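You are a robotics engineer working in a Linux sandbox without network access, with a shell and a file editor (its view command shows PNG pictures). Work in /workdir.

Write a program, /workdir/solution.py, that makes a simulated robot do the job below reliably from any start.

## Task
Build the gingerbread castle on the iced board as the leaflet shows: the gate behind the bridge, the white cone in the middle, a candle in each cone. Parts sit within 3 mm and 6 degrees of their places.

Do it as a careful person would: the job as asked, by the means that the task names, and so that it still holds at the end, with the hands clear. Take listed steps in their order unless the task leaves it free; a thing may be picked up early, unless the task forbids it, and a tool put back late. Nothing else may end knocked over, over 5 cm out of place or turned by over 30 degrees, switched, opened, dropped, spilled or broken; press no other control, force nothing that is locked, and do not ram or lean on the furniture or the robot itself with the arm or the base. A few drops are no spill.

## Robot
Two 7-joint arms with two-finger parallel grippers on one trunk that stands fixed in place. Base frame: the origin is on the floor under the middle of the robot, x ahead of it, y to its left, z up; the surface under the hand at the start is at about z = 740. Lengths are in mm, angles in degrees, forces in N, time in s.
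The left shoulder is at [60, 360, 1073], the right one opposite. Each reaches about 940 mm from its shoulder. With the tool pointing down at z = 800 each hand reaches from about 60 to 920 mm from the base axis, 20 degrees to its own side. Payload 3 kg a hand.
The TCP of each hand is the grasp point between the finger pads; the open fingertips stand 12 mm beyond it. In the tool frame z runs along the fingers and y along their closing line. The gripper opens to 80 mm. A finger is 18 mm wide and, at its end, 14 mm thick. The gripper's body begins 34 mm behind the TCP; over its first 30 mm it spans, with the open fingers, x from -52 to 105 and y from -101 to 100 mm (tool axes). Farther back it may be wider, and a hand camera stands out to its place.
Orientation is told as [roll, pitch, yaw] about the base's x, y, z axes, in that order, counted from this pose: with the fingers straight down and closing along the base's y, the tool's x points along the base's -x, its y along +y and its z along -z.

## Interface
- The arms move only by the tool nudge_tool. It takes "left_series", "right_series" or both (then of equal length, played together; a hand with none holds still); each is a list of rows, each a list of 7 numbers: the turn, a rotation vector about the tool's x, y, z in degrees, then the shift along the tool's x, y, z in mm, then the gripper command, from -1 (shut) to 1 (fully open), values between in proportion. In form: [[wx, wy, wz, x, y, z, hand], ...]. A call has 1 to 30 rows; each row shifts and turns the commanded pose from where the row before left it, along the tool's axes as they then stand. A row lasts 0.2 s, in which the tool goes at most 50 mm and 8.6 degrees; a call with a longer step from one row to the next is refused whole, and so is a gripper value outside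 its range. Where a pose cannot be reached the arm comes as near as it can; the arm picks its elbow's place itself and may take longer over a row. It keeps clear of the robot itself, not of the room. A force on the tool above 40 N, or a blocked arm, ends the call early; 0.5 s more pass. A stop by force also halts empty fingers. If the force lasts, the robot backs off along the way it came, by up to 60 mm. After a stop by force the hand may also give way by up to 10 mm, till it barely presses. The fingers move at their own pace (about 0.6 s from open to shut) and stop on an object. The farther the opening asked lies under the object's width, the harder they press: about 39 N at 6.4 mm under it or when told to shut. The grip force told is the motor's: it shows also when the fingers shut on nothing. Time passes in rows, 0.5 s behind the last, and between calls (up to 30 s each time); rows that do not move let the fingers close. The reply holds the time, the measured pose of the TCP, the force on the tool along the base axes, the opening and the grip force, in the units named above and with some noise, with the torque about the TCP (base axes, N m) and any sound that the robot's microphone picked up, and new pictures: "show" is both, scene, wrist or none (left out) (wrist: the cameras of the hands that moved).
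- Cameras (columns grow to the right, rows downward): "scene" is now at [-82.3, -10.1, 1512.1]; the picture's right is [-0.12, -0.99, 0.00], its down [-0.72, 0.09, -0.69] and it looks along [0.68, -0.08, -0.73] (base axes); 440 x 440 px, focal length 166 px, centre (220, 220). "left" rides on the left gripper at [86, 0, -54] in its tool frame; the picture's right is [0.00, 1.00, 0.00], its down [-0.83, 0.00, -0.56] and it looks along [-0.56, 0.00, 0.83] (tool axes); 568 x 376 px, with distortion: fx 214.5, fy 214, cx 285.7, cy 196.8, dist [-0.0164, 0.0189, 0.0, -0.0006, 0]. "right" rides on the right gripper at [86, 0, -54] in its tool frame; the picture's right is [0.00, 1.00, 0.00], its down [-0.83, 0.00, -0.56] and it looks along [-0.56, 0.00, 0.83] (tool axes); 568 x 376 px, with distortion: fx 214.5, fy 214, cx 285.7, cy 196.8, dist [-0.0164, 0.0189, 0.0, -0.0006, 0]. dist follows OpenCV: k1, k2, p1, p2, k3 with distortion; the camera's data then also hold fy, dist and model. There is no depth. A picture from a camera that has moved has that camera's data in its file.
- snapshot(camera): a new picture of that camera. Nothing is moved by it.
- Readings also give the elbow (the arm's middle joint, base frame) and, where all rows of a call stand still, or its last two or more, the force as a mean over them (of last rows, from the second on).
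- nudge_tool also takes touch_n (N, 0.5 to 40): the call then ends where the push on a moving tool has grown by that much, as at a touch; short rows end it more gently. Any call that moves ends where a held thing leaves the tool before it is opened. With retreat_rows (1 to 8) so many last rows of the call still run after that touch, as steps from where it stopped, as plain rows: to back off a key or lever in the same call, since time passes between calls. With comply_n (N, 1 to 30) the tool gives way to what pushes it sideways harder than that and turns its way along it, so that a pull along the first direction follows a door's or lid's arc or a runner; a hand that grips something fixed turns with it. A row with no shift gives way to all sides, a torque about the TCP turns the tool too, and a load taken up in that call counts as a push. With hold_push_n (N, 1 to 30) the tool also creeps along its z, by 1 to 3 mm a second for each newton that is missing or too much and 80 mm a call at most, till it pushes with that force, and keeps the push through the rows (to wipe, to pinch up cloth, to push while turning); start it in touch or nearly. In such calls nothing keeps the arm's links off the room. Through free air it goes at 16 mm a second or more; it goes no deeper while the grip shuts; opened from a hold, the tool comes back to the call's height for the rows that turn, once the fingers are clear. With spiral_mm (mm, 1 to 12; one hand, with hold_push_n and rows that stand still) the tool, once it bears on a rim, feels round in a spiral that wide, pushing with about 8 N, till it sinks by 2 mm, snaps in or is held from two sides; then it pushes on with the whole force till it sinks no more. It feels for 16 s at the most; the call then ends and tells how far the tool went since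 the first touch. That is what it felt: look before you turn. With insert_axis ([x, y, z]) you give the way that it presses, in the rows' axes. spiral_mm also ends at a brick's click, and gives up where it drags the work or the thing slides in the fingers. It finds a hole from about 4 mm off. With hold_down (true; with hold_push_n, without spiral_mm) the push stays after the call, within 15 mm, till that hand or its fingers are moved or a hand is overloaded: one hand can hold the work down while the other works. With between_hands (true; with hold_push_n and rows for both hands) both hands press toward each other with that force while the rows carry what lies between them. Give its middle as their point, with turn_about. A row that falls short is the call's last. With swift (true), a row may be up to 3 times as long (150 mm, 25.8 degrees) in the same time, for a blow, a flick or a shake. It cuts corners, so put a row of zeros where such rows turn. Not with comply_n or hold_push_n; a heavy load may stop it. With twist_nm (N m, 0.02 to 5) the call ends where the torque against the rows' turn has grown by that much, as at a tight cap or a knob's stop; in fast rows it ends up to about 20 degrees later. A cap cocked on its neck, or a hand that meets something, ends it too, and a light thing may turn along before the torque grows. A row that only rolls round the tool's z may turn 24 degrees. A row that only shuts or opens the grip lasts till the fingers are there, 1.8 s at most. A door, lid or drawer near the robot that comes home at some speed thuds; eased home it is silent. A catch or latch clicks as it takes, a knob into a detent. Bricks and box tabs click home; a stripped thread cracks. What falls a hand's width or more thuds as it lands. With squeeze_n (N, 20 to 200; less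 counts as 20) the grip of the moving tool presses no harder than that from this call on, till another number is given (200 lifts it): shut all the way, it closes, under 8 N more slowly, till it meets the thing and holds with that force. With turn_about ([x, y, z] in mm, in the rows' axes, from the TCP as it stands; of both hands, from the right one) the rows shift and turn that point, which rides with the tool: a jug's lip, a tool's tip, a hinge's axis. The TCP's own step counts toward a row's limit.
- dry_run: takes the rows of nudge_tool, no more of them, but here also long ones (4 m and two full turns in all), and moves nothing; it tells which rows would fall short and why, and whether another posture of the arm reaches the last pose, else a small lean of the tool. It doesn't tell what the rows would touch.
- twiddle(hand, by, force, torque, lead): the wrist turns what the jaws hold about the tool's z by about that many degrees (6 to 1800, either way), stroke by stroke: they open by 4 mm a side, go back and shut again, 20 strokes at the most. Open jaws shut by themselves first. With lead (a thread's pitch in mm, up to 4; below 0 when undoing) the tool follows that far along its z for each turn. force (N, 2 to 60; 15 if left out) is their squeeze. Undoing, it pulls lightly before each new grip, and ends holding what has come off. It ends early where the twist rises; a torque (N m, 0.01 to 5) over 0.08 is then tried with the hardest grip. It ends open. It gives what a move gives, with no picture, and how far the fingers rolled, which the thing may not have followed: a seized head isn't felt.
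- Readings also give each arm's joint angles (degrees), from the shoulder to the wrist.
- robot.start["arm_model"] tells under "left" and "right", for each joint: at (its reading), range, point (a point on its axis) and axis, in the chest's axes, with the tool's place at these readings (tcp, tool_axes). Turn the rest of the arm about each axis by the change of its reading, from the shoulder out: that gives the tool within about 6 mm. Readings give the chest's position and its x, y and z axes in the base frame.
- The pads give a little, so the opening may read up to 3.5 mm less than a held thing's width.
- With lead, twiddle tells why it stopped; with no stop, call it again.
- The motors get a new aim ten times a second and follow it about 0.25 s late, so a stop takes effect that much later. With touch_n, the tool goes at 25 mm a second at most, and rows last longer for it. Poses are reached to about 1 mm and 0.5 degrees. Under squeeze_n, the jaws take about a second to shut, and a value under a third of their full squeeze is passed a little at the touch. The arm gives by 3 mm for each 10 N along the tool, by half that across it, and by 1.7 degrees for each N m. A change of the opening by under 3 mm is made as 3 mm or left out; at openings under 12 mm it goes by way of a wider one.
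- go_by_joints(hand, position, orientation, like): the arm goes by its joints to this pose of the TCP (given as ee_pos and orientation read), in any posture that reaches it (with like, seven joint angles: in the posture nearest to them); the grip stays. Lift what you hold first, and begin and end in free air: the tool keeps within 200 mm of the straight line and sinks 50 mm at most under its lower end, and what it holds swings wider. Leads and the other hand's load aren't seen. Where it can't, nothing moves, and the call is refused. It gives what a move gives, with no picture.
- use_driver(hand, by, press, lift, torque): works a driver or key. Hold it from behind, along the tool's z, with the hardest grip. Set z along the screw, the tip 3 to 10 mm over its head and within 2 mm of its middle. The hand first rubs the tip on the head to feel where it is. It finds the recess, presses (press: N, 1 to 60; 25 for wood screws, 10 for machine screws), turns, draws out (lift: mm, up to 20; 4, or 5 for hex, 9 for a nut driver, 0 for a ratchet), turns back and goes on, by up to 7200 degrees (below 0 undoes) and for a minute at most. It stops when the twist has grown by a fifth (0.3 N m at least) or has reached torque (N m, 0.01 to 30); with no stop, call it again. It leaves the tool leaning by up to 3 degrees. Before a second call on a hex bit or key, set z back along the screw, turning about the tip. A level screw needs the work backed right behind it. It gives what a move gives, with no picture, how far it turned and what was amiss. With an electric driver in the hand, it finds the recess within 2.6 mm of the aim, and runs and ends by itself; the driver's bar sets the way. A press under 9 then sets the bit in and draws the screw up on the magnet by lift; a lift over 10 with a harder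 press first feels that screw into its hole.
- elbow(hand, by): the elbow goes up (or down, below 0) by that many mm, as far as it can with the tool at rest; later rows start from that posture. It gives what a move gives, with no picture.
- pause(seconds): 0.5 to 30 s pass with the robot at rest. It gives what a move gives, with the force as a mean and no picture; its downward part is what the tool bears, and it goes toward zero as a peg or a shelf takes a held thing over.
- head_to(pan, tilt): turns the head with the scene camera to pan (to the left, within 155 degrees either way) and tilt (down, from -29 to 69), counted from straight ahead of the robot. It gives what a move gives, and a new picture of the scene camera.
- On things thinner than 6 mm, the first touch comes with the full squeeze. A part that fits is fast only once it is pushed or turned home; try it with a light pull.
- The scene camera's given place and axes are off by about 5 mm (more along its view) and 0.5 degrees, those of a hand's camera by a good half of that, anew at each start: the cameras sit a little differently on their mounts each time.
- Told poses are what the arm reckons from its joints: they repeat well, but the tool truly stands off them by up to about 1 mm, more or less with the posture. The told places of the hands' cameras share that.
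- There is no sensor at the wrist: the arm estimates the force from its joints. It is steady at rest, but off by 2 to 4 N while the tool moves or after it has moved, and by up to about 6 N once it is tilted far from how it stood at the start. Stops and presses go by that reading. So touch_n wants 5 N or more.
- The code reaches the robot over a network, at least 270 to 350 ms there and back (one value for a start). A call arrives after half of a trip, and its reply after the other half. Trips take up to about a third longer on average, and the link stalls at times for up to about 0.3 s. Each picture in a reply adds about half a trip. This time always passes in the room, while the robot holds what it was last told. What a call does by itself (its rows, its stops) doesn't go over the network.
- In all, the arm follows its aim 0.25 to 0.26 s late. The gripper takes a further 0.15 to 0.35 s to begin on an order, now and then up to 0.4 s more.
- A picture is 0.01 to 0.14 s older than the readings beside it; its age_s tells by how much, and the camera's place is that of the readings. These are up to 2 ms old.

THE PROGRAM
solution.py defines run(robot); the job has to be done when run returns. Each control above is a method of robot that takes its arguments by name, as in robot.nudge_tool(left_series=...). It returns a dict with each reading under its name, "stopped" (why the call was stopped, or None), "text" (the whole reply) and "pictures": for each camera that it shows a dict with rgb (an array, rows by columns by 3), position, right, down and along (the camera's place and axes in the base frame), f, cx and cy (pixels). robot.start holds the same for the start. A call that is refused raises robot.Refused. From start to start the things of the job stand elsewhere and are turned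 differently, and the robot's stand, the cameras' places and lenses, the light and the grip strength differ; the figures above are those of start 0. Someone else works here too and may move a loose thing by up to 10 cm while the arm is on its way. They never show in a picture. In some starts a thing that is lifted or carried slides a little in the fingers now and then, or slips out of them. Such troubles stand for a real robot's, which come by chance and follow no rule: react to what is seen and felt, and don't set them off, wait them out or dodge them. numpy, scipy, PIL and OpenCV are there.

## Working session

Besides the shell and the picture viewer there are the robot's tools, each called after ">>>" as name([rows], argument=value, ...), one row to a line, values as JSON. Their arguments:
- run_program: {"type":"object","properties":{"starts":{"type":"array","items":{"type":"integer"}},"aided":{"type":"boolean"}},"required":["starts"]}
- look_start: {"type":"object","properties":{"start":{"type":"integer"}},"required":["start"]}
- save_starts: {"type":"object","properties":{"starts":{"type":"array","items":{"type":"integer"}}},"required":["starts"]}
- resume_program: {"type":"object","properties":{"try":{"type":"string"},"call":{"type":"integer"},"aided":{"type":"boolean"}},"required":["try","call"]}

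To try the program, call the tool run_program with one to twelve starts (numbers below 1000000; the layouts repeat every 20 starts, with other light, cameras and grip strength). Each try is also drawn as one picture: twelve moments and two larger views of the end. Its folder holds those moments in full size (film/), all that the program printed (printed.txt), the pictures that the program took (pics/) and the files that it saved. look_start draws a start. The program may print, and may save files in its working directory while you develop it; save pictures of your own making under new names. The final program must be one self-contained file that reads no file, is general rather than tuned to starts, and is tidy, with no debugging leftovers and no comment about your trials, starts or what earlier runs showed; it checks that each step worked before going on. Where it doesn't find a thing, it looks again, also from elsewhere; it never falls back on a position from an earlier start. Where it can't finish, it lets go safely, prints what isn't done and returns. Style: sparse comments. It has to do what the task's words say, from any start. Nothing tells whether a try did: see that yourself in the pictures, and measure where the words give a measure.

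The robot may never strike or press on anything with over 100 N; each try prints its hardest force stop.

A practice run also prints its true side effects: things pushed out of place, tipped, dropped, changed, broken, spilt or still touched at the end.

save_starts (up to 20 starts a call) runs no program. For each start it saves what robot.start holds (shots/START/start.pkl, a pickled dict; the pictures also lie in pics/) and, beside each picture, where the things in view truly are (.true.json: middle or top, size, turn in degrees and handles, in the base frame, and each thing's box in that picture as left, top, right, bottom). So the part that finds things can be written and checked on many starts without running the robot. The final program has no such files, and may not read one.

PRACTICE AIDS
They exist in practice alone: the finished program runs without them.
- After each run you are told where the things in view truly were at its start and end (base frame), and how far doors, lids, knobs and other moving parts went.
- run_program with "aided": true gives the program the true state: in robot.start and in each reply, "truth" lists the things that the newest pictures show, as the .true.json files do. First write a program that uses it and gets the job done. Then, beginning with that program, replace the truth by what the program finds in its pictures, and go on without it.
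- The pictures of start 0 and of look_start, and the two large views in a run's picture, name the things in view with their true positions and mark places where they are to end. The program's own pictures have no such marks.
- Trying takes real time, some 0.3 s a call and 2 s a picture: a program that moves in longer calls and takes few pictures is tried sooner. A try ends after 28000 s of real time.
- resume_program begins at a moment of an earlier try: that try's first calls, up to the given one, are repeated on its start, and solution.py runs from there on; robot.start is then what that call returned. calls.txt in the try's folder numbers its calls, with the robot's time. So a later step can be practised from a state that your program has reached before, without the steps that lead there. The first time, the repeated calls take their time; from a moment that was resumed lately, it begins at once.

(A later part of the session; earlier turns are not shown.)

```bash
cd /workdir; cat src/65_scene.py; cat src/40_fit.py
```

```text
# ---------------------------------------------------------------- keeping track of things

SURVEY = ((0, -5, 310), (-60, 20, 290), (60, 10, 290), (-45, -5, 260), (100, 0, 260), (0, 28, 260))
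SWEEPS = (0, -60, 60, -130)
FAMILIES = (["keep"], ["tower"], ["wall", "gate"], ["white cone", "pink cone"], ["bridge"], ["candle"])
RESTING = (0.8, 0.8, 0.6, 0.4, 0.4, 1)


class Scene:
    """Knows where the board and the parts are, and moves the hands about to find that out."""

    def __init__(self, robot):
        self.robot = robot
        self.arms = [Arm(robot, name) for name in ("right", "left")]
        self.places = leaflet()
        self.board = self.room = None
        self.unfound, self.misses = collections.Counter(), 0
        self.things, self.sites, self.trays, self.sockets, self.traces, self.unchecked = [], [], [], [], [], []

    @property
    def loose(self):
        return [t for t in self.things if not t.place]

    def bodies(self, but=None):
        return [t.body for t in self.things if t is not but]

    def obstacles(self, but=None):
        """All that is in the way; the low racks count only for a thing that lies."""
        fixed = [(BOARD, self.board)] + [(RIMS, tray) for tray in self.trays]
        if but and but.lying:
            row = [pose[:3, 3] for kind, pose in self.sockets if kind == "candle"]
            fixed += [(BAR, frame(at, heading(row[0] - row[-1]))) for at in row]
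            fixed += [(PEGS, pose) for kind, pose in self.sockets if kind != "candle"]
        return self.bodies(but) + fixed

    @property
    def centre(self):
        return apply(self.board, BOARD_MIDDLE)

    def set_board(self, pose):
        for thing in self.things:
            if thing.place:
                thing.pose = pose @ inverse(self.board) @ thing.pose
        self.board = pose

    def forget(self, thing):
        self.things.remove(thing)
        if thing.place:
            thing.place.thing = None

    def held(self, thing):
        return any(arm.load is thing for arm in self.arms)

    def lose(self, thing):
        if not self.held(thing):
            self.forget(thing)
            self.traces.append(thing.middle)

    def lacking(self):
        known = collections.Counter(t.kind for t in self.things)
        return collections.Counter({kind: part.count for kind, part in PARTS.items()}) - known

    def route(self, arm, start, goal):
        """Poses from start to goal that keep the hand and its load above all things and off the door."""
        points = hand_shape(80).corners
        if arm.load:
            points = np.vstack([points, apply(arm.hold, arm.load.shape.corners) + (0, 0, 12)])
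        a, b = start[:2, 3], goal[:2, 3]
        top = TRAY + max([64] + [SHAPES[kind].height for kind in self.lacking()])
        for thing in self.things:
            at = thing.middle[:2]
            nearest = a + (b - a) * np.clip((at - a) @ (b - a) / ((b - a) @ (b - a) + 1e-6), 0, 1)
            if thing is not arm.load and np.linalg.norm(at - nearest) < (170 if thing.place else 270):
                top = max(top, thing.top)
        z = top + 25 - min((points @ p[2, :3]).min() for p in arm.between(start, goal, 999, 15) + [start])
        ends = [at_height(p, max(z, p[2, 3])) for p in (start, goal)]
        path = ends
        for aside in range(20, 200, 20):
            way = [p for leg in zip(path, path[1:]) for p in arm.between(*leg, 25)]
            if min(map(self.room.gap, way)) > min(20, *map(self.room.gap, ends)) - 3:
                break
            path = [ends[0], *(shifted(p, (-aside / 3, -aside, 0)) for p in ends), ends[1]]
        return (path if start[2, 3] < z - 3 else path[1:]) + ([goal] if goal[2, 3] < z else [])

    def travel(self, arm, goal, short=False):
        """Goes to goal, or with short only to over it, once the other arm is out of the way."""
        self.make_way(arm)
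        path = self.route(arm, arm.tool, goal)
        top = max(p[2, 3] for p in path)
        if path[0][2, 3] > arm.tool[2, 3] and np.allclose(path[0][:2], arm.tool[:2]):
            arm.move(path.pop(0))
        arm.straighten()
        down = len(path) > 1 and goal[2, 3] < top - 25
        arm.move(*(path[:-1] if down else path))
        arm.straighten()
        if down and not short:
            arm.move(goal)

    def park(self, arm):
        if not arm.parked:
            arm.move(*self.route(arm, arm.tool, arm.home))

    def make_way(self, arm):
        for other in self.arms:
            if other is not arm:
                self.park(other)

    def look_at(self, arm, target, turn, pitch, distance):
        """A view of target from about that side, steepness and distance, as the reach allows."""
        for share, k in itertools.product((1, 0.5, 0), sorted(range(7, -10, -1), key=abs)):
            yaw = arm.bearing(target) + share * turn * arm.side * (1 - 0.1 * max(k, 0))
            pose = camera_pose(target, distance + 8 * k, yaw, pitch - 6 * k)
            pose = at_height(pose, max(p[2, 3] for p in self.route(arm, pose, pose)))
            pose = shifted(pose, (0, min(0, self.room.gap(pose) - 30), 0))
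            if arm.effort(pose) < arm.STRAIN:
                if arm.load is None:
                    self.make_way(arm)
                    self.rise(arm)
                    arm.asked = 80
                self.travel(arm, pose)
                return arm.look()
        raise Trouble("a place to look at is out of reach")

    def rise(self, arm):
        clear = self.route(arm, arm.tool, arm.tool)[0]
        if clear[2, 3] > arm.tool[2, 3] + 10:
            arm.move(clear)

    def nearest_arm(self, point):
        return min(self.arms, key=lambda arm: np.linalg.norm(point[:2] - arm.shoulder[:2]))

    def find_board(self):
        pictures = self.robot.start["pictures"]
        views = [View(pictures["scene"], told_pose(pictures["scene"]))]
        views += [View(pictures[arm.name], arm.tool @ arm.mount, NEUTRAL, arm.tool, arm.opening) for arm in self.arms]
        turns = [(0, 50), (-25, 45), (25, 45), (0, 65), (0, 35)]
        while True:
            self.board, score = spot_board(views[0], (600, 0), 440)
            if score < 0.4:
                self.board, score = max((spot_board(v, (600, 0), 440) for v in views), key=lambda found: found[1])
            if score >= 0.4:
                break
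            if not turns:
                raise Trouble("the board was not found")
            pan, down = turns.pop(0)
            picture = self.robot.head_to(pan=pan, tilt=down)["pictures"]["scene"]
            views[0] = View(picture, told_pose(picture))
        self.room = Room(views, self.centre)
        for arm in self.arms:
            arm.room = self.room

    def calibrate(self, arm):
        """Finds how the camera sits on the hand, and its colour cast, from the board and the finger pads."""
        for turns in ((60, 0, -60), (-45, 10, 45), (30, -10, -70)):
            views = [self.look_at(arm, self.centre, turn, -5 if abs(turn) > 20 else -15, 240) for turn in turns]
            icing = np.vstack([v.rgb[v.maps["icing"] > 0.8] for v in views])
            if len(icing) < 5000:
                continue
            balance = np.median(chroma(icing), axis=1) - GREEN, np.median(icing.mean(1))
            for view in views:
                view.set_balance(balance)
            guess, _ = spot_board(views[1], self.centre, 160)
            fit = Fit(views, [(BOARD, guess)], (20, 20, 0.3, 0.05, 0.05, 5), self.bodies(),
                      (10, 10, 6, 4, 2.5, 2, 2), lens_sigma=(4, 4, 6, 0.7, 0.7, 0.7))
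            self.set_board(upright(fit.pose, ICING))
            if fit.share > 0.55:
                arm.mount, arm.balance = arm.mount @ fit.lens, balance
                return
        raise Trouble(f"the {arm.name} camera could not be set by the board")

    def refit(self, views, thing, sigma=(20, 20, 0.02, 0.02, 0.02, 20), reaches=(4, 2.5, 2), but=None):
        if PARTS[thing.kind].symmetry > 4 and not thing.lying:
            sigma = (*sigma[:5], 0.01)
        return Fit(views, [thing.body], sigma, self.obstacles(but or thing), reaches, thing.level)

    def settle(self, views, thing):
        """Fits a roughly known loose thing to the views, at rest on the table, a tray or the icing."""
        guesses, sigma = [thing], (20, 20, 1.5, 0.02, 0.02, 20)
        if thing.lying:
            guesses, sigma = [thing, Thing(thing.kind, end_for_end(thing.kind, thing.pose))], (20, 20, 5, 3, 8, 20)
        fit = max((self.refit(views, guess, sigma, reaches, thing) for guess in guesses
                   for reaches in ((4, 2.5, 2), (12, 8, 4, 2.5, 2))), key=lambda fit: fit.share)
        thing.pose = fit.pose
        if thing.lying:
            return fit
        floor = min((TABLE, TRAY, ICING), key=lambda z: abs(z - thing.foot) - 2 * (z == TRAY))
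        thing.pose = shifted(thing.pose, UP * (floor - thing.foot))
        fit = self.refit(views, thing)
        thing.pose = fit.pose
        return fit

    def search_places(self, views):
        """Adds the lacking things that have fallen into their places, all the way or not."""
        for place in self.places:
            if self.lacking()[place.kind] and not place.thing and all(p.thing for p in place.on):
                seat, part = self.board @ place.pose, PARTS[place.kind]
                fits = [self.refit(views, Thing(place.kind, shifted(seat, UP * z)), part.play, (5, 3, 2))
                        for z in range(0, max(part.perch, part.entry - 20) + 1, 4)]
                fit = max(fits, key=lambda fit: fit.share)
                thing = Thing(place.kind, fit.pose)
                if fit.plain and has_room(thing, self.loose):
                    self.things.append(thing)
                    if np.linalg.norm((fit.pose - seat)[:3, 3]) < 4:
                        thing.pose, thing.place, place.thing = seat, place, thing
                        self.unchecked.append(place)

    def search_kinds(self, space, kinds, lying):
        """Adds the lacking things of one shape that show in the space, standing or lying."""
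        shape, symmetry, guesses, found = SHAPES[kinds[0]], PARTS[kinds[0]].symmetry, [], []
        rests = [frame(yaw=yaw) for yaw in ([0] if symmetry > 4 else range(0, 180 if symmetry == 2 else 90, 6))]
        groups = [shape.solids[:1]]
        if lying and "cone" in kinds[0]:
            groups = [SHAPES[kind].solids for kind in self.lacking().keys() & kinds]
            rests = [frame(UP * 17, yaw, 100) for yaw in range(0, 360, 12)]
        elif lying:
            rests = [frame(UP * (PARTS[kinds[0]].width / 2 + z), yaw, 90) for yaw in range(0, 180, 6) for z in (0, 12)]
        for pose in [pose for solids in groups for pose in space.candidates(solids, rests, self.bodies())]:
            if gap_between(shape, pose, self.bodies()) > -6:
                likely, _, sure = identify(space.views, kinds[0], pose, self.bodies())
                for thing in [Thing(kind, pose) for kind in ([likely] if sure else kinds)]:
                    guesses.append((thing, self.settle(space.views, thing)))
        for thing, fit in sorted(guesses, key=lambda guess: -guess[1].share):
            plain = fit.plain and (fit.share > 0.5 or not lying) and self.room.from_leaflet(thing.middle) > 20
            if self.lacking().keys() & kinds and plain and has_room(thing, self.things):
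                self.things.append(thing)
                found.append(thing)
        return found

    def search(self, views, centre):
        """Adds the lacking things that show in the views; gives them, and those of them that are unclear."""
        space, found, unsure = Search(views, centre, self.board), [], []
        for lying, kinds in itertools.product((False, True), FAMILIES):
            if not lying or PARTS[kinds[0]].side_grasps and len(self.sites) == 2:
                while self.lacking().keys() & kinds and (more := self.search_kinds(space, kinds, lying)):
                    found += more
        for thing in found:
            thing.pose = self.refit(views, thing).pose
            thing.kind, thing.pose, sure = identify(views, thing.kind, thing.pose, self.bodies(thing))
            if not sure:
                unsure.append(thing)
        counts = collections.Counter(t.kind for t in self.things)
        return found, unsure + [t for t in found if counts[t.kind] > PARTS[t.kind].count]

    def review(self, views, but=None):
        """Forgets the things that should show plainly in the views and do not."""
        gone = []
        for thing in self.things:
            near = [v for v in views if np.linalg.norm(thing.middle - v.eye) < 380]
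            near = [v for v in near if v.sees(thing.middle[None], (), 20)]
            colour, area = presence(near, *thing.body, self.obstacles(thing))
            if thing is not but and area > 40 and colour < 0.25:
                fit = self.refit(near, thing, RESTING, (3, 2))
                if fit.extent > 25 and fit.share < 0.15:
                    gone.append(thing)
        for thing in gone:
            self.lose(thing)
        return gone

    def survey(self, centre):
        """Looks round centre from three sides, and from more while things there are unclear."""
        arm, views, found = self.nearest_arm(centre), [], []
        for side in SURVEY:
            views.append(self.look_at(arm, np.r_[centre[:2], ICING], *side))
            if len(views) >= 3:
                for thing in found:
                    self.forget(thing)
                self.review(views)
                self.search_places(views)
                found, unsure = self.search(views, centre)
                if not unsure:
                    break
        tray, score = spot_tray(views, centre, self.bodies())
        if score > 0.25 + 0.2 * (len(self.trays) > 1):
            self.trays = [other for other in self.trays if np.linalg.norm((other - tray)[:3, 3]) > 250] + [tray]
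        return found

    def get_to_know(self):
        if not self.sites:
            self.find_board()
        for arm in self.arms[len(self.sites):]:
            self.calibrate(arm)
            site = self.centre + (0, 315 * arm.side, 0)
            self.sockets += [(t.kind, t.pose) for t in self.survey(site) if PARTS[t.kind].socket]
            self.sites.append(site)

    def find_lacking(self):
        """Looks where things were last seen, then all over the table; after a miss, from nearer or farther."""
        ahead = SWEEPS[self.misses % len(SWEEPS)]
        self.misses += 1
        for centre in [*self.traces[::-1][:2], *(site + (ahead, 0, 0) for site in (self.centre, *self.sites))]:
            if self.lacking():
                self.survey(centre)
        self.traces, self.unfound = [], self.lacking()
        if self.unfound:
            raise Trouble("not found: " + ", ".join(self.unfound))
        self.misses = 0

    def follow_board(self, views):
        def fit_at(pose, sigma, reaches):
            castle = [(t.shape, pose @ inverse(self.board) @ t.pose) for t in self.things if t.place]
            return Fit(views, [(BOARD, pose), *castle], sigma, [t.body for t in self.loose], reaches)
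        fit = fit_at(upright(self.board, ICING), (0.7, 0.7, 0.5, 0.08, 0.08, 0.15), (3, 2, 2))
        if fit.share < 0.4:
            guesses = [self.board] + [spot_board(v, self.centre, 180)[0] for v in views]
            fits = [fit_at(upright(g, ICING), (8, 8, 0.5, 0.08, 0.08, 4), (12, 10, 6, 4, 2.5, 2)) for g in guesses]
            best = max(fits, key=lambda fit: fit.share)
            if best.share > 0.45:
                fit = best
            elif fit.share < max(0.22, best.share - 0.05):
                raise Trouble("the board is not where it was")
        self.set_board(fit.pose)

    def verify(self, thing, views, marks):
        """Tells if a placed part sits straight and, with marks, is the right one and way round; else notes how."""
        part, seated = PARTS[thing.kind], self.refit(views, thing, RESTING, (3, 2))
        guesses = [(shifted(thing.pose, UP * z), part.play) for z in range(0, part.perch + 1, 4)]
        if thing.kind == "bridge":
            guesses += [(thing.pose @ frame((0, 1.5 * s, 3), roll=8 * s), (0.7, 0.7, 0.5, 1, 1, 1)) for s in (1, -1)]
        free = max((self.refit(views, Thing(thing.kind, pose), sigma, (5, 3, 2), thing) for pose, sigma in guesses),
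                   key=lambda fit: fit.support)
        off = np.linalg.norm(apply(free.pose, thing.shape.middle) - thing.middle)
        turn = np.linalg.norm(untwist(inverse(thing.pose) @ free.pose)[3:])
        askew = max(off / 3, turn / 6) > (part.good if thing.place.redone < 2 else 1)
        kind, pose, sure = identify(views, thing.kind, thing.pose, self.obstacles(thing))
        sure &= kind not in ("wall", "gate")  # in the castle their faces show only at a graze
        if askew and free.support > 1.2 * seated.support + 6 and free.share > max(0.35, seated.share + 0.05):
            thing.pose = free.pose
        elif marks and sure and (kind != thing.kind or not np.allclose(pose, thing.pose)):
            thing.kind, thing.pose = kind, pose
        else:
            return True
        thing.place.redone += 1
        thing.place.thing = thing.place = None
        return False

    def inspect(self):
        """Looks at the castle from three sides for parts that are gone or sit wrong; new ones are checked closer."""
        arm = self.nearest_arm(self.centre)
        sides = (0, 0, 270), (-65, 10, 270), (65, 10, 270)
        views = [self.look_at(arm, self.board[:3, 3] + UP * 50, *side) for side in sides]
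        self.follow_board(views)
        self.review(views)
        new, self.unchecked, wrong = self.unchecked, [], []
        for place in self.places[::-1]:
            if place.thing and not any(other.thing and place in other.on for other in self.places):
                if not self.verify(place.thing, views + place.close_ups * (place in new), place in new):
                    wrong.append(place.kind)
        if wrong:
            raise Trouble("not sitting right: " + ", ".join(wrong))


# ---------------------------------------------------------------- fitting shapes to pictures

def outline(view, shape, pose, others):
    """The points of the shape's outline that show in the view, their outward normals and colours."""
    eye = apply(inverse(pose), view.eye)
    at, tangent, first, second = shape.edges.transpose(1, 0, 2)
    facing = [(unit(eye - at) * n).sum(1) for n in (first, second)]
    index = np.flatnonzero(np.where(shape.painted, facing[0] > 0.25, facing[0] * facing[1] < 0) & (shape.colours != ""))
    out = unit(np.cross(tangent[index], at[index] - eye))
    away = np.where(shape.painted[index, None], second[index], first[index] + second[index])
    out *= np.sign((out * away).sum(1))[:, None]
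    points, colour = apply(pose, at[index]), shape.colours[index]
    pixel = np.linalg.norm(points - view.eye, axis=1, keepdims=True) / view.focal[0]
    beside = points + 1.5 * pixel * (out @ pose[:3, :3].T)
    keep = view.sees(points, others, 4) & view.sees(beside, others, 4)
    keep &= ~shape.hides(pose, view.eye, points, -0.3)
    for other, place in [(shape, pose), *others]:
        back = inverse(place)
        for solid in other.solids:
            same = keep & (colour == solid.colour)
            if same.any():
                far = apply(back, 4 * beside[same] - 3 * view.eye)
                keep[same] = ~solid.hides(apply(back, view.eye), far, 0)
    points, index = points[keep], index[keep]
    pixels = view.project(points)
    step = view.project(points + tangent[index] @ pose[:3, :3].T * 0.1) - pixels
    normals = unit(step[:, ::-1] * (1, -1))
    normals *= np.sign((normals * (view.project(beside[keep]) - pixels)).sum(1))[:, None]
    return points, normals, colour[keep], np.clip(np.linalg.norm(step, axis=1) * 15, 0.05, 1)


def find_edges(view, pixels, normals, colour, reach):
    """Signed distances in pixels to where each point's colour ends, and how clear that edge is."""
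    n = int(reach * 2)
    steps = np.arange(-n - 4, n + 5) / 2
    track = pixels[:, None] + normals[:, None] * steps[:, None]
    light, own = lookup(view.light, track), np.zeros(track.shape[:2])
    for c in set(colour):
        own[colour == c] = lookup(view.maps[c], track[colour == c])
    slope = sum(np.linalg.norm(d, axis=2) for d in (light[:, 4:] - light[:, :-4], light[:, 3:-1] - light[:, 1:-3]))
    before, here, after = slope[:, 1:-3], slope[:, 2:-2], slope[:, 3:-1]
    ends = np.clip(np.maximum(own[:, :-8], own[:, 1:-7]) - np.minimum(own[:, 8:], own[:, 7:-1]), 0, 1)
    contrast = here / np.sqrt(light[:, 4:-4].mean(2) + 0.005)
    clear = ends * ramp(contrast, 0.08, 0.55) * (here >= before) * (here > after)
    clear *= view.inside(track[:, :-8], 1) & view.inside(track[:, 8:], 1)
    rows, best = np.arange(len(pixels)), (clear * (1 - 0.6 * (steps[4:-4] / (reach + 1)) ** 2)).argmax(1)
    a, b, c = before[rows, best], here[rows, best], after[rows, best]
    return steps[4:-4][best] + np.clip((c - a) / (4 * (2 * b - a - c) + 1e-6), -0.3, 0.3), clear[rows, best]


def motion_rates(points, gradient, about):
    """How an edge moves in the picture with each part of a twist in the frame about."""
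    local = gradient @ about[:3, :3]
    return np.c_[local, np.radians(np.cross(apply(inverse(about), points), local))]


def measure(view, shape, pose, others, reach):
    """For the outline's points: pixels per mm of shift, gap to the edge, its weight, the outline's share."""
    points, normals, colour, share = outline(view, shape, pose, others)
    pixels = view.project(points)
    gap, clear = find_edges(view, pixels, normals, colour, reach)
    gradient = np.stack([((view.project(points + e) - pixels) * normals).sum(1) * 10 for e in np.eye(3) / 10], 1)
    return points, gradient, gap, clear * share, share


class Fit:
    """The motion that lays the outlines of bodies, pairs of shape and pose, on the edges in the views.

    sigma tells how far they may be off, along and round the axes of about (or of the first body).
    With lens_sigma, a twist common to the views' cameras is found too, also from the finger pads.
    """

    def __init__(self, views, bodies, sigma, others, reaches, about=None, lens_sigma=None):
        about = bodies[0][1] if about is None else about
        prior = np.diag(1 / np.square([*sigma, *(lens_sigma or [1e-3] * 6)]))
        cameras, x, moved = [v.pose for v in views], np.zeros(12), bodies
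        for reach in reaches:
            rows = []
            for view in views:
                for k, body in enumerate(moved):
                    around = [*view.hand, *others, *moved[:k], *moved[k + 1:]]
                    points, gradient, *rest = measure(view, *body, around, reach)
                    rows.append((np.c_[motion_rates(points, gradient, about @ twist(x[:6])),
                                       -motion_rates(points, gradient, view.pose)], *rest))
                if lens_sigma and reach < reaches[0]:
                    points, gradient, *rest = measure(view, pad_shape(view.opening), view.tool, [], 1.5 * reach)
                    rows.append((np.c_[np.zeros((len(points), 6)), -motion_rates(points, gradient, view.pose)], *rest))
            rates, gaps, weights, shares = map(np.concatenate, zip(*rows))
            step = np.zeros(12)
            for scale in np.geomspace(reach, max(0.4, reach / 6), 6):
                w = weights / (1 + ((gaps - rates @ step) / scale) ** 2) ** 2
                step = np.linalg.solve(rates.T @ (rates * w[:, None]) + prior, rates.T @ (w * gaps) - prior @ x)
            x += step
            moved = [(shape, about @ twist(x[:6]) @ inverse(about) @ pose) for shape, pose in bodies]
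            if lens_sigma:
                for view, camera in zip(views, cameras):
                    view.pose = camera @ twist(x[6:])
        near = np.exp(-(gaps - rates @ step) ** 2 / 1.5) * np.minimum(shares, 2.5 * weights)
        self.pose, self.lens = moved[0][1], twist(x[6:])
        self.extent, self.support = shares.sum(), near.sum()
        self.share = self.support / (self.extent + 3)
        self.plain = self.share > 0.36 and self.support > 25
```

```bash
cd /workdir; cat src/10_base.py src/20_shapes.py; cat dev/ih.py; ls runs | tail -20
```

```text
"""Builds the gingerbread castle, guided by the hand cameras. Lengths in mm, angles in degrees."""
import collections
import contextlib
import dataclasses
import functools
import itertools

import cv2
import numpy as np
from scipy import ndimage
from scipy.spatial.transform import Rotation

TABLE = 740.0
TRAY = TABLE + 4
ICING = TABLE + 18
CRUISE = TABLE + 250
LYING = 60.0
UP = np.array([0.0, 0.0, 1.0])
TOOL_DOWN = np.diag([-1.0, 1.0, -1.0, 1.0])
LENS = np.array([86.0, 0.0, -54.0])
LENS_AXIS = np.array([-0.56, 0.0, 0.83])
SIDE = {"left": 1, "right": -1}


class Trouble(Exception):
    """A step did not work; it may be tried again after a new look."""


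# ---------------------------------------------------------------- frames

def frame(at=(0, 0, 0), yaw=0.0, pitch=0.0, roll=0.0):
    T = np.eye(4)
    T[:3, :3] = Rotation.from_euler("xyz", [roll, pitch, yaw], degrees=True).as_matrix()
    T[:3, 3] = at
    return T


def twist(v):
    """The frame of a shift v[:3] and a rotation vector v[3:]."""
    T = np.eye(4)
    T[:3, :3] = cv2.Rodrigues(np.radians(np.asarray(v[3:], float)))[0]
    T[:3, 3] = v[:3]
    return T


def untwist(T):
    return np.r_[T[:3, 3], Rotation.from_matrix(T[:3, :3]).as_rotvec(degrees=True)]


def inverse(T):
    out = np.eye(4)
    out[:3, :3] = T[:3, :3].T
    out[:3, 3] = -T[:3, :3].T @ T[:3, 3]
    return out


def apply(T, points):
    return np.asarray(points, float) @ T[:3, :3].T + T[:3, 3]


def shifted(T, by):
    out = T.copy()
    out[:3, 3] += by
    return out


def at_height(T, z):
    return shifted(T, UP * (z - T[2, 3]))


def unit(v):
    return v / (np.linalg.norm(v, axis=-1, keepdims=True) + 1e-12)


def wrap(angle):
    return (angle + 180) % 360 - 180


def heading(v):
    return np.degrees(np.arctan2(v[1], v[0]))


def angle_between(a, b):
    return np.degrees(np.arccos(np.clip(np.dot(unit(a), unit(b)), -1, 1)))


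def tilt(T):
    return angle_between(T[:3, 2], UP)


def upright(T, z):
    return frame((*T[:2, 3], z), heading(T[:3, 0]))


def tool_pose(at, yaw=0.0, pitch=0.0):
    return frame(at, yaw, pitch) @ TOOL_DOWN


def camera_pose(target, distance, yaw, pitch):
    """The tool pose from which the hand camera looks at target."""
    T = tool_pose(target, yaw, pitch)
    return shifted(T, -T[:3, :3] @ (LENS + LENS_AXIS * distance))


# ---------------------------------------------------------------- shapes

def oblong(w, d, cut=0.0):
    x, y = w / 2, d / 2
    corner = [(x, y - cut), (x - cut, y)] if cut else [(x, y)]
    half = corner + [(-a, b) for a, b in corner[::-1]]
    return np.array(half + [(-a, -b) for a, b in half])


def circle(r, n=28):
    a = np.arange(n) * 2 * np.pi / n
    return r * np.c_[np.cos(a), np.sin(a)]


def along(a, b, step):
    n = max(1, int(round(np.linalg.norm(b - a) / step)))
    return a + ((np.arange(n) + 0.5) / n)[:, None] * (b - a)


class Solid:
    """A convex body through a stack of (height, outline) rings."""

    def __init__(self, colour, rings, at=(0, 0, 0), step=3.0):
        self.colour = colour
        V = np.array([np.c_[o, np.full(len(o), z)] for z, o in rings]) + at
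        side = unit(np.cross(np.roll(V, -1, 1)[:-1] - V[:-1], V[1:] - V[:-1]))
        cap = np.broadcast_to(UP, V[:1].shape)
        faces = np.concatenate([-cap, side, cap])
        self.corners = V.reshape(-1, 3)
        self.normals = np.unique(faces.reshape(-1, 3).round(5), axis=0)
        self.offsets = (self.corners @ self.normals.T).max(0)
        self.middle = self.corners.mean(0)
        self.radius = np.linalg.norm(self.corners - self.middle, axis=1).max()
        edges = []
        for k, i in np.ndindex(V.shape[:2]):
            ends = [(V[k, (i + 1) % V.shape[1]], faces[k, i])]
            if k + 1 < len(V):
                ends.append((V[k + 1, i], side[k, i - 1]))
            for end, other in ends:
                if np.linalg.norm(end - V[k, i]) > 1.4:
                    edges += [(p, unit(end - V[k, i]), faces[k + 1, i], other)
                              for p in along(V[k, i], end, step)]
        self.edges = np.array(edges)
        self.girth = -2 * self.distance(self.middle)
        box = np.random.default_rng(0).uniform(self.corners.min(0), self.corners.max(0), (400, 3))
        self.inner = box[self.distance(box) < -self.girth / 6][:100]

    def distance(self, points):
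        return (points @ self.normals.T - self.offsets).max(-1)

    def hides(self, eye, points, grow):
        ray = points - eye
        length = np.linalg.norm(ray, axis=1)
        to = self.middle - eye
        hidden = to @ to - (ray @ to / length) ** 2 < (self.radius + 2) ** 2
        if not hidden.any():
            return hidden
        rate = ray[hidden] @ self.normals.T
        t = (self.offsets + grow - self.normals @ eye) / np.where(abs(rate) < 1e-9, 1e-9, rate)
        enter = np.where(rate < 0, t, 0).max(1)
        leave = np.where(rate >= 0, t, 9).min(1)
        hidden[hidden] = (enter < leave) & (enter < 1 - 3 / length[hidden])
        return hidden


def block(colour, w, d, z0, z1, at=(0, 0, 0), step=3.0):
    return Solid(colour, [(z0, oblong(w, d)), (z1, oblong(w, d))], at, step)


def turned(colour, profile, n=28, step=2.0):
    return Solid(colour, [(z, circle(r, n)) for z, r in profile], step=step)


class Shape:
    """Solids with their foot at the origin, and outlines painted on upward faces."""

    def __init__(self, solids, painted=()):
        self.solids = solids
        self.edges = np.vstack([s.edges for s in solids] + [e for _, e in painted])
        self.corners = np.vstack([s.corners for s in solids] or [self.edges[:, 0]])
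        self.probes = np.vstack([self.edges[:, 0]] + [s.middle for s in solids])
        self.height = self.corners[:, 2].max()
        self.middle = (self.corners.min(0) + self.corners.max(0)) / 2
        self.radius = np.linalg.norm(self.corners - self.middle, axis=1).max()
        self.colours = np.array([s.colour for s in solids for _ in s.edges] + [c for c, e in painted for _ in e])
        self.painted = np.arange(len(self.edges)) >= sum(len(s.edges) for s in solids)

    def distance(self, pose, points):
        local = apply(inverse(pose), points)
        return np.min([s.distance(local) for s in self.solids], axis=0)

    def hides(self, pose, eye, points, grow):
        back = inverse(pose)
        eye, points = apply(back, eye), apply(back, points)
        hidden = np.zeros(len(points), bool)
        if (unit(points - eye) @ (self.middle - eye) > 0).any():
            for solid in self.solids:
                hidden |= solid.hides(eye, points, grow)
        return hidden


def rim(w, d, at, radius, side):
    """The border of a patch with round corners, for the icing inside it (side 1) or round it (side -1)."""
    arcs = np.radians(np.arange(0, 360, 90)[:, None] + np.linspace(0, 90, 4))
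    centres = oblong(w - 2 * radius, d - 2 * radius)
    points = (centres[:, None] + radius * np.stack([np.cos(arcs), np.sin(arcs)], -1)).reshape(-1, 2)
    points = np.c_[points, np.zeros(len(points))] + at
    edges = [(p, unit(b - a), UP, side * np.cross(unit(b - a), UP))
             for a, b in zip(points, np.roll(points, -1, 0)) if np.linalg.norm(b - a) > 2
             for p in along(a, b, 3 if side < 0 else 8)]
    return "icing", np.array(edges)


def pad_shape(opening):
    """The borders of the dark finger pads in the tool frame."""
    edges = []
    for s in (1, -1):
        for a, b, face, out in (((9, 9.5, -3), (9, 9.5, 8), (1, 0, 0), (0, 1, 0)),
                                ((9, 1, 9.7), (9, 8, 9.7), (1, 0, 0), (0, 0, 1))):
            a, b = (np.array([a, b]) + (0, opening / 2, 0)) * (1, s, 1)
            edges += [(p, unit(b - a), face, np.multiply(out, (1, s, 1))) for p in along(a, b, 0.7)]
    return Shape([], [("pad", np.array(edges))])


def tower_shape(w, h):
    chamfers = (0, 1.2), (0.9, 0), (h - 1.3, 0), (h, 2.6)
    body = Solid("crust", [(z, oblong(w - less, w - less, 1)) for z, less in chamfers])
    return Shape([body, turned("white", [(h, 10.5), (h + 6, 10.5), (h + 8, 8.4)])])


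def panel_shape(colour, half, foot, top, centres):
    """A panel with arches of that colour painted on both faces."""
    solids = [block("crust", 99, 5.8, 0, 57.8, step=2)]
    solids += [block("crust", 9.8, 5.8, 57.8, 65.8, (x, 0, 0), 2) for x in (-33, -11, 11, 33)]
    arch = np.vstack([[(half, foot)], circle(half, 12)[:7] + (0, top - half), [(-half, foot)]])
    edges = []
    for x, side in itertools.product(centres, (1, -1)):
        points = np.insert(arch + (x, 0), 1, 2.9 * side, axis=1)
        edges += [(p, unit(b - a), (0, side, 0), np.cross((0, -1, 0), unit(a - b)))
                  for a, b in zip(points, points[1:]) for p in along(a, b, 1.5)]
    return Shape(solids, [(colour, np.array(edges))])


def cone_shape(band):
    return Shape([turned("wafer", [(12.7, 15.3), (49.2, 6.9)]), turned(band, [(0, 16.1), (12.7, 16.1)])])


@functools.lru_cache(None)
def hand_shape(opening, whole=True):
    """The hand in the tool frame: the whole of it, or the part that its camera sees."""
    solids = [block("", 38, 202, -100, -36, step=7)]
    if whole:
        solids += [block("", 64, 64, -200, -95, step=9), block("", 26, 42, -83, -43, (-40, 0, 0), 5),
                   Solid("", [(-85, oblong(4, 28) + (93, 0)), (-66, oblong(38, 28) + (93, 0)),
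                              (-48, oblong(4, 28) + (92, 0))], step=5),
                   Solid("", [(-100, oblong(4, 14) + (30, 0)), (-89, oblong(30, 14) + (38, 0)),
                              (-70, oblong(4, 14) + (82, 0))], step=6)]
    for s in (1, -1):
        def section(w, inner, outer):
            return oblong(w, outer - inner) + (0, s * (opening + inner + outer) / 2)
        solids += [Solid("", [(-9, section(18, 0, 14)), (9.5, section(18, 0, 12))]),
                   Solid("", [(-24, section(20, 14, 26)), (-8, section(18, 7, 14))]),
                   Solid("", [(-36, section(21, 11, 27)), (-23, section(20, 13, 26))])]
    return Shape(solids)


# The castle's frame lies on the icing over the middle pocket; the bridge is on its -y side.
SPAN = 62.0
POCKET_DEPTH = 6.0
BRIDGE_AT = np.array([0.0, -91.0, 0.0])
CORNERS = [np.array([x * SPAN, y * SPAN, 0]) for x, y in ((-1, -1), (1, -1), (1, 1), (-1, 1))]
POCKETS = [(37.7, 37.7, c) for c in CORNERS] + [(49.7, 49.7, np.zeros(3)), (32, 46, BRIDGE_AT)]
MOATS = [(75.6, 21, np.array([x, -95.3, 0])) for x in (-54.4, 54.4)]
BOARD_MIDDLE = np.array([0.0, -21.9, 0.0])
BOARD = Shape([block("", 199.6, 235.4, -POCKET_DEPTH, 0, BOARD_MIDDLE, 6)],
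              [rim(199.6, 235.4, BOARD_MIDDLE, 8, 1)]
              + [rim(*p, 1, -1) for p in POCKETS] + [rim(*m, 6, -1) for m in MOATS])
WATER = Shape([block("", w + 5, d + 5, -2, 0, at) for w, d, at in MOATS])
TRAY_SIZE = np.array([322.0, 270.0])
RIMS = Shape([block("", 6, 270, 0, 13, (x, 0, 0), 8) for x in (-158, 158)]
             + [block("", 322, 6, 0, 13, (0, y, 0), 8) for y in (-132, 132)])
BAR = Shape([block("", 40, 22, 0, 16)])
PEGS = Shape([block("", 12, 17.5, 0, 20, (x, 0, 0)) for x in (-31, 31)])
SHAPES = {
    "keep": tower_shape(48, 105),
    "tower": tower_shape(35.9, 85),
    "wall": panel_shape("window", 6.5, 20, 42.5, (-20, 20)),
    "gate": panel_shape("dark", 12.6, 8, 41, (0,)),
    "pink cone": cone_shape("pink"),
    "white cone": cone_shape("white"),
    "bridge": Shape([Solid("dark", [(0, oblong(29.8, 44)), (11, oblong(29.8, 44)), (16.1, oblong(28.2, 41.5))],
                           step=2)]),
    "candle": Shape([turned("blue", [(0, 2.95), (53.2, 2.95), (56, 2)], 12, 1.5)]),
}
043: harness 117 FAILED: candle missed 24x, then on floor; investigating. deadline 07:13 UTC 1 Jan
exec(open('/workdir/dev/data.py').read())
import os
k,n=map(int,os.environ.get('PART','0 1').split())
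runs=[r.split('/')[-1] for p in sys.argv[1:] for r in sorted(glob.glob(f'/workdir/runs/{p}*'))][k::n]
for run in runs:
    b=mkbuilder(int(run.split('start')[-1]));last=None
    for f in sorted(glob.glob(f'/workdir/runs/{run}/v/*.pkl')):
        d=pickle.load(open(f,'rb'))
        L=[i for i,t in enumerate(d['things']) if t[3]]
        if not L or d['tool'][2,3]>965: continue
        b.board=d['board'];b.trays=d.get('trays',[]);b.things=[Thing(k,P) for k,P,_,_ in d['things']];t=b.things[L[0]]
        v=View(d['pic'],d['tool']@d['mount'],d['bal'],d['tool'],d['opening']);arm=[a for a in b.arms if a.name==d['arm']][0]
        about=frame(d['tool'][:3,3],arm.angles(d['tool'])[2])
        def fa(drop,sig,re_): return Fit([v],[(t.shape,shifted(t.pose,-UP*drop))],sig,b.obstacles(t),re_,about)
        f0=fa(0,HELD,(3,2));f1=fa(0,SWUNG,(6,3,2,2))
        e=(inverse(about)@f1.pose-inverse(about)@t.pose)[:3,3]
        print(run[:3]+run[-4:],f[-7:-4],t.kind.replace(' ','_'),'%.2f %.2f %.2f'%(f0.share,f1.share,f1.share-f0.share),'%.1f %.1f %.1f'%tuple(e),'%.1f'%tilt(inverse(t.pose)@f1.pose),flush=True)
039_start218
039_start219
040_start220
040_start221
040_start222
040_start223
040_start224
040_start225
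040_start226
040_start227
040_start228
040_start229
040_start230
040_start231
041_start226
042_start101
042_start112
042_start126
043_start101
043_start117
```

```bash
cd /workdir; ls runs/043_start117 runs/043_start117/v | head -20; cat dev/data.py; cat dev/hook.py; grep -n "GRIP\|Setback\|harness\|SLID" runs/043_start117/log.txt | head -50
```

```text
runs/043_start117:
calls.txt
film.png
log.txt
printed.txt
s
solution.py
v

runs/043_start117/v:
001.pkl
002.pkl
003.pkl
004.pkl
005.pkl
006.pkl
007.pkl
008.pkl
009.pkl
010.pkl
import sys,glob,pickle,re,numpy as np
for f in sorted(glob.glob('/workdir/src/[0-9]*.py')): exec(compile(open(f).read(),f,'exec'))
from PIL import Image
NOM=np.eye(4);NOM[:3,:3]=np.array([[0,1,0],[-.8272,0,-.562],[-.562,0,.8272]]).T;NOM[:3,3]=[86,0,-54]
KIND={'big gingerbread tower':'keep','grooved gingerbread tower':'tower','gingerbread gate panel':'gate','gingerbread window panel':'wall','chocolate bridge':'bridge','pink wafer cone':'pink cone','white wafer cone':'white cone','birthday candle':'candle','iced cake board':'board'}
def toolof(r,h):
    a=r[h+'_orientation'];return frame(r[h+'_ee_pos'],a[2],a[1],a[0])@TOOL_DOWN
def truthof(L):
    T={}
    for l in L:
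        for t in l[2].get('truth',[]): T[(t['name'],tuple(t['centre']))]=t
    out=[]
    for t in T.values():
        k=KIND[t['name']];P=frame([*t['centre'][:2],t['foot_top_z'][0]],t['yaw'])
        if k=='board': P=at_height(P,758)@frame([0,22,0])
        out.append((k,P))
    return out
def shape(k): return BOARD if k=='board' else SHAPES[k]
PAL={'green':(0,120,0),'icing':(0,110,0),'blue':(0,80,255),'crust':(255,60,0),'wafer':(220,200,0),'pink':(255,0,200),'cocoa':(0,200,200),'white':(90,90,90),'window':(0,0,255)}
def classpic(v): return np.clip(sum(v.maps[k][...,None]*np.array(c) for k,c in PAL.items()),0,255).astype(np.uint8)
def montage(ims,cols,out='/workdir/dev/a.png',sc=1,rot=True):
    ims=[cv2.resize(np.ascontiguousarray(i[::-1,::-1] if rot else i).astype(np.uint8),None,fx=sc,fy=sc,interpolation=cv2.INTER_CUBIC) for i in ims]
    h=max(i.shape[0] for i in ims);w=max(i.shape[1] for i in ims);W=np.zeros((h*-(-len(ims)//cols),w*cols,3),np.uint8)
    for k,i in enumerate(ims): W[k//cols*h:k//cols*h+i.shape[0],k%cols*w:k%cols*w+i.shape[1]]=i
    Image.fromarray(W).save(out)
def loadrun(d): return pickle.load(open(f'/workdir/runs/{d}/log.pkl','rb'))
def viewof(l,mount=NOM,bal=NEUTRAL):
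    n,c,r,last=l;tool=toolof(last,c);return View(r['pictures'][c],tool@mount,bal,tool,last[c+'_opening'])
def greenbal(vs):
    x=np.vstack([v.rgb[v.maps['icing']>.9] for v in vs]);return np.median(chroma(x),axis=1)-GREEN,np.median(x.mean(1))
np.set_printoptions(precision=2,suppress=True,linewidth=200)
def draw(v,items,S=3):
    im=cv2.resize(v.rgb.astype(np.uint8),None,fx=S,fy=S,interpolation=cv2.INTER_CUBIC)
    for i,(sh,P) in enumerate(items):
        p,n,c,s=outline(v,sh,P,v.hand+[o for j,o in enumerate(items) if j!=i]);px=v.project(p);g,cl=find_edges(v,px,n,c,2)
        for q,gg,cc in zip(px,g,cl): cv2.circle(im,tuple(((q+.5)*S-.5).round().astype(int)),1,(0,255,255) if cc>.3 and abs(gg)<.7 else (255,255,0) if cc>.3 else (255,0,255),-1)
    return im
def calibrate(L,h,T,sel=('cal',)):
    vs=[viewof(l) for l in L if l[1]==h and l[0] in sel];bal=greenbal(vs)
    for v in vs:v.set_balance(bal)
    B=[P for k,P in T if k=='board'][0]
    f=Fit(vs,[(BOARD,B)],(20,20,.3,.05,.05,5),[],reaches=(10,10,6,4,2.5,2,2),lens_sigma=(4,4,6,.7,.7,.7))
    return f,bal,vs,B
def sub(f,a,b):
    f='/workdir/src/'+f if '/' not in f else f
    s=open(f).read();assert s.count(a)==1,(f,a,s.count(a));open(f,'w').write(s.replace(a,b))
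def loadv(run,n):
    d=pickle.load(open(glob.glob(f'/workdir/runs/{run}*/v/{n:03d}.pkl')[0],'rb'))
    return View(d['pic'],d['tool']@d['mount'],d['bal'],d['tool'],d['opening']),d
def itemsof(d): return [(SHAPES[k],P) for k,P,_,_ in d['things']]+[(BOARD,d['board'])]
class _R:
    class Refused(Exception): pass
def mkbuilder(start):
    r=_R();r.start=pickle.load(open(f'/workdir/shots/{start%20}/start.pkl','rb'));b=Builder(r);b.find_board();return b
def builder(run,n):
    v,d=loadv(run,n);b=mkbuilder(int(glob.glob(f'/workdir/runs/{run}*')[0].split('start')[-1]));b.board=d['board'];b.trays=d.get('trays',[]);b.sockets=d.get('sockets',[])
    for k,P,pl,_ in d['things']:
        t=Thing(k,P);b.things.append(t)
        if pl is not None: t.place=b.places[pl];t.place.thing=t
    return b

def on_level(self, pixels, z):
    """Where the rays of these pixels meet the height z."""
    flat = (np.asarray(pixels, float) - self.centre) / self.focal
    flat = cv2.undistortPoints(flat[:, None], np.eye(3), self.dist)[:, 0]
    ray = np.c_[flat, np.ones(len(flat))] @ self.pose[:3, :3].T
    return self.eye + ray * ((z - self.eye[2]) / np.minimum(ray[:, 2], -1e-3))[:, None]

View.on_level=on_level


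# ================================================================ development logging
import resource, pickle, time, os, traceback
np.set_printoptions(precision=1, suppress=True, linewidth=200)
_LOG = open('log.txt', 'w'); _N = [0, 0]; _B = []; _LAST = {}
def say(*a): print(*a, file=_LOG, flush=True)
def _truth(kind, at):
    names = {'keep': 'big ginger', 'tower': 'grooved', 'panel': 'panel', 'bridge': 'bridge', 'pink cone': 'pink', 'white cone': 'white', 'candle': 'candle', 'board': 'board'}
    ts = [t for t in _LAST.get('truth') or [] if names[kind] in t['name']]
    if not ts: return ''
    t = min(ts, key=lambda t: np.linalg.norm(np.array(t['centre']) - at))
    return 'T(d%s yaw%g tilt%g)' % (np.array(t['centre']) - at, t['yaw'], t['tilt'])
_send = Arm.send
class _Spy:
    def __init__(s, r): s._r = r; s.n = 0
    def __getattr__(s, k):
        f = getattr(s._r, k)
        if k in ('start', 'Refused'): return f
        def g(**a):
            s.n += 1; r = f(**a); _LAST['raw'] = r; return r
        return g
def send(self, rows, **o):
    try: r = _send(self, rows, **o); _N[0] += 1
    except Trouble:
        r = _LAST['raw']; say('    SLIP call', self.robot.n, self.tool[:3, 3], np.array(self.angles(self.tool)[:3]), 't=%.0f' % r['clock'], r['stopped'], [l for l in r['text'].split('\n') if 'sound' in l.lower()]); raise
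    if r.get('truth') and o.get('show'): _LAST['truth'] = r['truth']
    _LAST['r'] = r
    extra = [l for l in r['text'].split('\n') if any(w in l.lower() for w in ('sound', 'hear', 'short', 'reach', 'thud'))]
    if r['stopped'] or extra: say('    stop', self.name, str(r['stopped']).split('; the commanded')[0].replace('the force on the tool changed by as much as was asked','touch'), extra, r[self.name + '_ft_force'], 't=%.0f' % r['clock'], self.tool[:3, 3], 'open', self.opening)
    return r
Arm.send = send
_look = Arm.look
def look(self):
    v = _look(self); _N[1] += 1; b = _B[0]; r = _LAST['r']
    os.makedirs('v', exist_ok=True)
    pickle.dump(dict(pic=r['pictures'][self.name], arm=self.name, tool=self.tool, mount=self.mount, bal=self.balance, opening=self.opening, board=b.board, truth=r.get('truth'), trays=b.trays, sockets=b.sockets,
                     things=[(t.kind, t.pose, b.places.index(t.place) if t.place else None, t is self.load) for t in b.things], clock=r['clock']), open('v/%03d.pkl' % _N[1], 'wb'))
    say('  look', _N[1], self.name, self.tool[:3, 3], np.array(self.angles(self.tool)[:3]), 'open %.1f t=%.0f' % (self.opening, r['clock']), 'elb', np.array(r[self.name + '_elbow']).round())
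    return v
Arm.look = look
_fit = Fit.__init__; _QUIET = [0]
def fit(self, views, bodies, *a, **k):
    _fit(self, views, bodies, *a, **k); shape = bodies[0][0]
    if not _QUIET[0]:
        kind = 'board' if shape is BOARD else [n for n, s in SHAPES.items() if s is shape][0].replace('wall', 'panel').replace('gate', 'panel')
        at = apply(self.pose, shape.middle + ((0, 0, -6) if kind == 'board' else 0))
        say('      fit', kind, untwist(inverse(bodies[0][1]) @ self.pose), 'q%.2f n%d' % (self.share, self.extent), _truth(kind, at), *(['lens', untwist(self.lens)] if k.get('lens_sigma') else []))
Fit.__init__ = fit
_search = Builder.search
def search(self, *a, **k):
    _QUIET[0] += 1; t = time.process_time()
    try: r = _search(self, *a, **k)
    finally: _QUIET[0] -= 1
    say('  search %.1fs' % (time.process_time() - t), [(t.kind, *map(int, t.pose[:3, 3]), int(heading(t.pose[:, 0])), int(tilt(t.pose))) for t in r[0]], 'unsure', [t.kind for t in r[1]])
    return r
Builder.search = search
_review = Builder.review
def review(self, *a, **k):
    _QUIET[0] += 1
    try: r = _review(self, *a, **k)
    finally: _QUIET[0] -= 1
    if r: say('  GONE', [(t.kind, t.pose[:3, 3]) for t in r])
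    return r
Builder.review = review
_plan = Builder.plan
def save(b):
    os.makedirs('s', exist_ok=True)
    pickle.dump(dict(board=b.board, room=vars(b.room), sites=b.sites, trays=b.trays, traces=b.traces, arms=[(a.mount, a.balance, a.asked) for a in b.arms],
        things=[(t.kind, t.pose, b.places.index(t.place) if t.place else None) for t in b.things], sockets=b.sockets), open('s/%07.1f.pkl' % _LAST['r']['clock'], 'wb'))
_move = Arm.move
def move(self, *path, **k):
    _move(self, *path, **k)
    if k.get('pace') == 5: say('    near err', (self.tool - path[-1])[:3, 3], untwist(inverse(path[-1]) @ self.tool)[3:])
Arm.move = move
def plan(self, place):
    t = time.process_time(); save(self); p = _plan(self, place); d = p.place
    say('PLAN', self.places.index(place), place.kind, p.arm.name, 'direct' if d else 'RAISE %s g%d %s' % (p.then.place is not None, p.then.grasp, np.array(p.then.arm.angles(p.then.pick.tool))) if p.then else 'RELAY', 'cost %.1f' % p.cost, 'grasp', p.grasp, np.array(p.arm.angles(p.pick.tool)[1:3]), np.array(p.arm.angles(p.put.tool)[1:3]), 'short %.1f' % p.put.short, '%.1fs' % (time.process_time() - t))
    return p
Builder.plan = plan
_feel = Arm.feel
def feel(self, *path, **k):
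    r = _feel(self, *path, **k); say('    feel', r, 'err', (self.tool - path[-1])[:3, 3], untwist(inverse(path[-1]) @ self.tool)[3:], 'F', _LAST['r'][self.name + '_ft_force']); return r
Arm.feel = feel
_fl = Builder.follow_load
def fl(self, arm, view, **k):
    h = arm.hold; _QUIET[0] += 1
    try: _fl(self, arm, view, **k)
    finally: _QUIET[0] -= 1
    if h is not arm.hold: say('    SLID', arm.load.kind, untwist(inverse(h) @ arm.hold))
    Fit([view], [arm.load.body], HELD, self.obstacles(arm.load), (3, 2))
Builder.follow_load = fl
_vf = Builder.verify
def vf(self, thing, views, marks):
    P, pl = thing.pose, thing.place; _QUIET[0] += 1
    try: r = _vf(self, thing, views, marks)
    finally: _QUIET[0] -= 1
    if not thing.place: say('  ASKEW', self.places.index(pl), thing.kind, untwist(inverse(P) @ thing.pose), _truth(thing.kind.replace('wall', 'panel').replace('gate', 'panel'), apply(P, thing.shape.middle)))
    return r
Builder.verify = vf
_sp = Builder.search_places
def sp(self, views):
    n = len(self.things); _QUIET[0] += 1
    try: _sp(self, views)
    finally: _QUIET[0] -= 1
    for t in self.things[n:]: say('  ADOPT', t.kind, t.pose[:3, 3], t.place is not None)
Builder.search_places = sp
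_tr = Trouble.__init__
def tr(self, *a): say('TROUBLE', *a, 'call', _B[0].robot.n); _tr(self, *a)
Trouble.__init__ = tr
_init = Builder.__init__
def init(self, robot): _init(self, _Spy(robot)); _B.append(self)
Builder.__init__ = init
_run = run
def run(robot):
    try: _run(robot)
    except Exception: say(traceback.format_exc()); print(traceback.format_exc()[-600:])
    print('calls', _N, 'clock', _LAST['r']['clock'], 'cpu %.0f' % time.process_time(), 'MB', resource.getrusage(resource.RUSAGE_SELF).ru_maxrss // 1024)
21:    GRIP keep tilt 0.0
46:    GRIP tower tilt 0.0
67:    GRIP tower tilt 0.0
88:    GRIP tower tilt 0.0
109:    GRIP tower tilt 0.0
136:    GRIP wall tilt 0.0
159:    GRIP wall tilt 0.0
182:    GRIP wall tilt 0.0
205:    GRIP gate tilt 0.0
231:    GRIP bridge tilt 0.0
256:    GRIP pink cone tilt 0.0
277:    GRIP pink cone tilt 0.0
298:    GRIP pink cone tilt 0.0
320:    GRIP pink cone tilt 0.0
341:    GRIP white cone tilt 0.0
367:    GRIP candle tilt 0.0
373:TROUBLE harness 1 call 397
383:    GRIP candle tilt 0.0
408:    GRIP candle tilt 0.0
414:TROUBLE harness 2 call 434
424:    GRIP candle tilt 0.0
449:    GRIP candle tilt 0.0
455:TROUBLE harness 3 call 471
465:    GRIP candle tilt 0.0
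471:TROUBLE harness 4 call 488
481:    GRIP candle tilt 0.0
796:    GRIP candle tilt 0.0
802:TROUBLE harness 5 call 763
825:    GRIP candle tilt 0.0
850:    GRIP candle tilt 0.0
```

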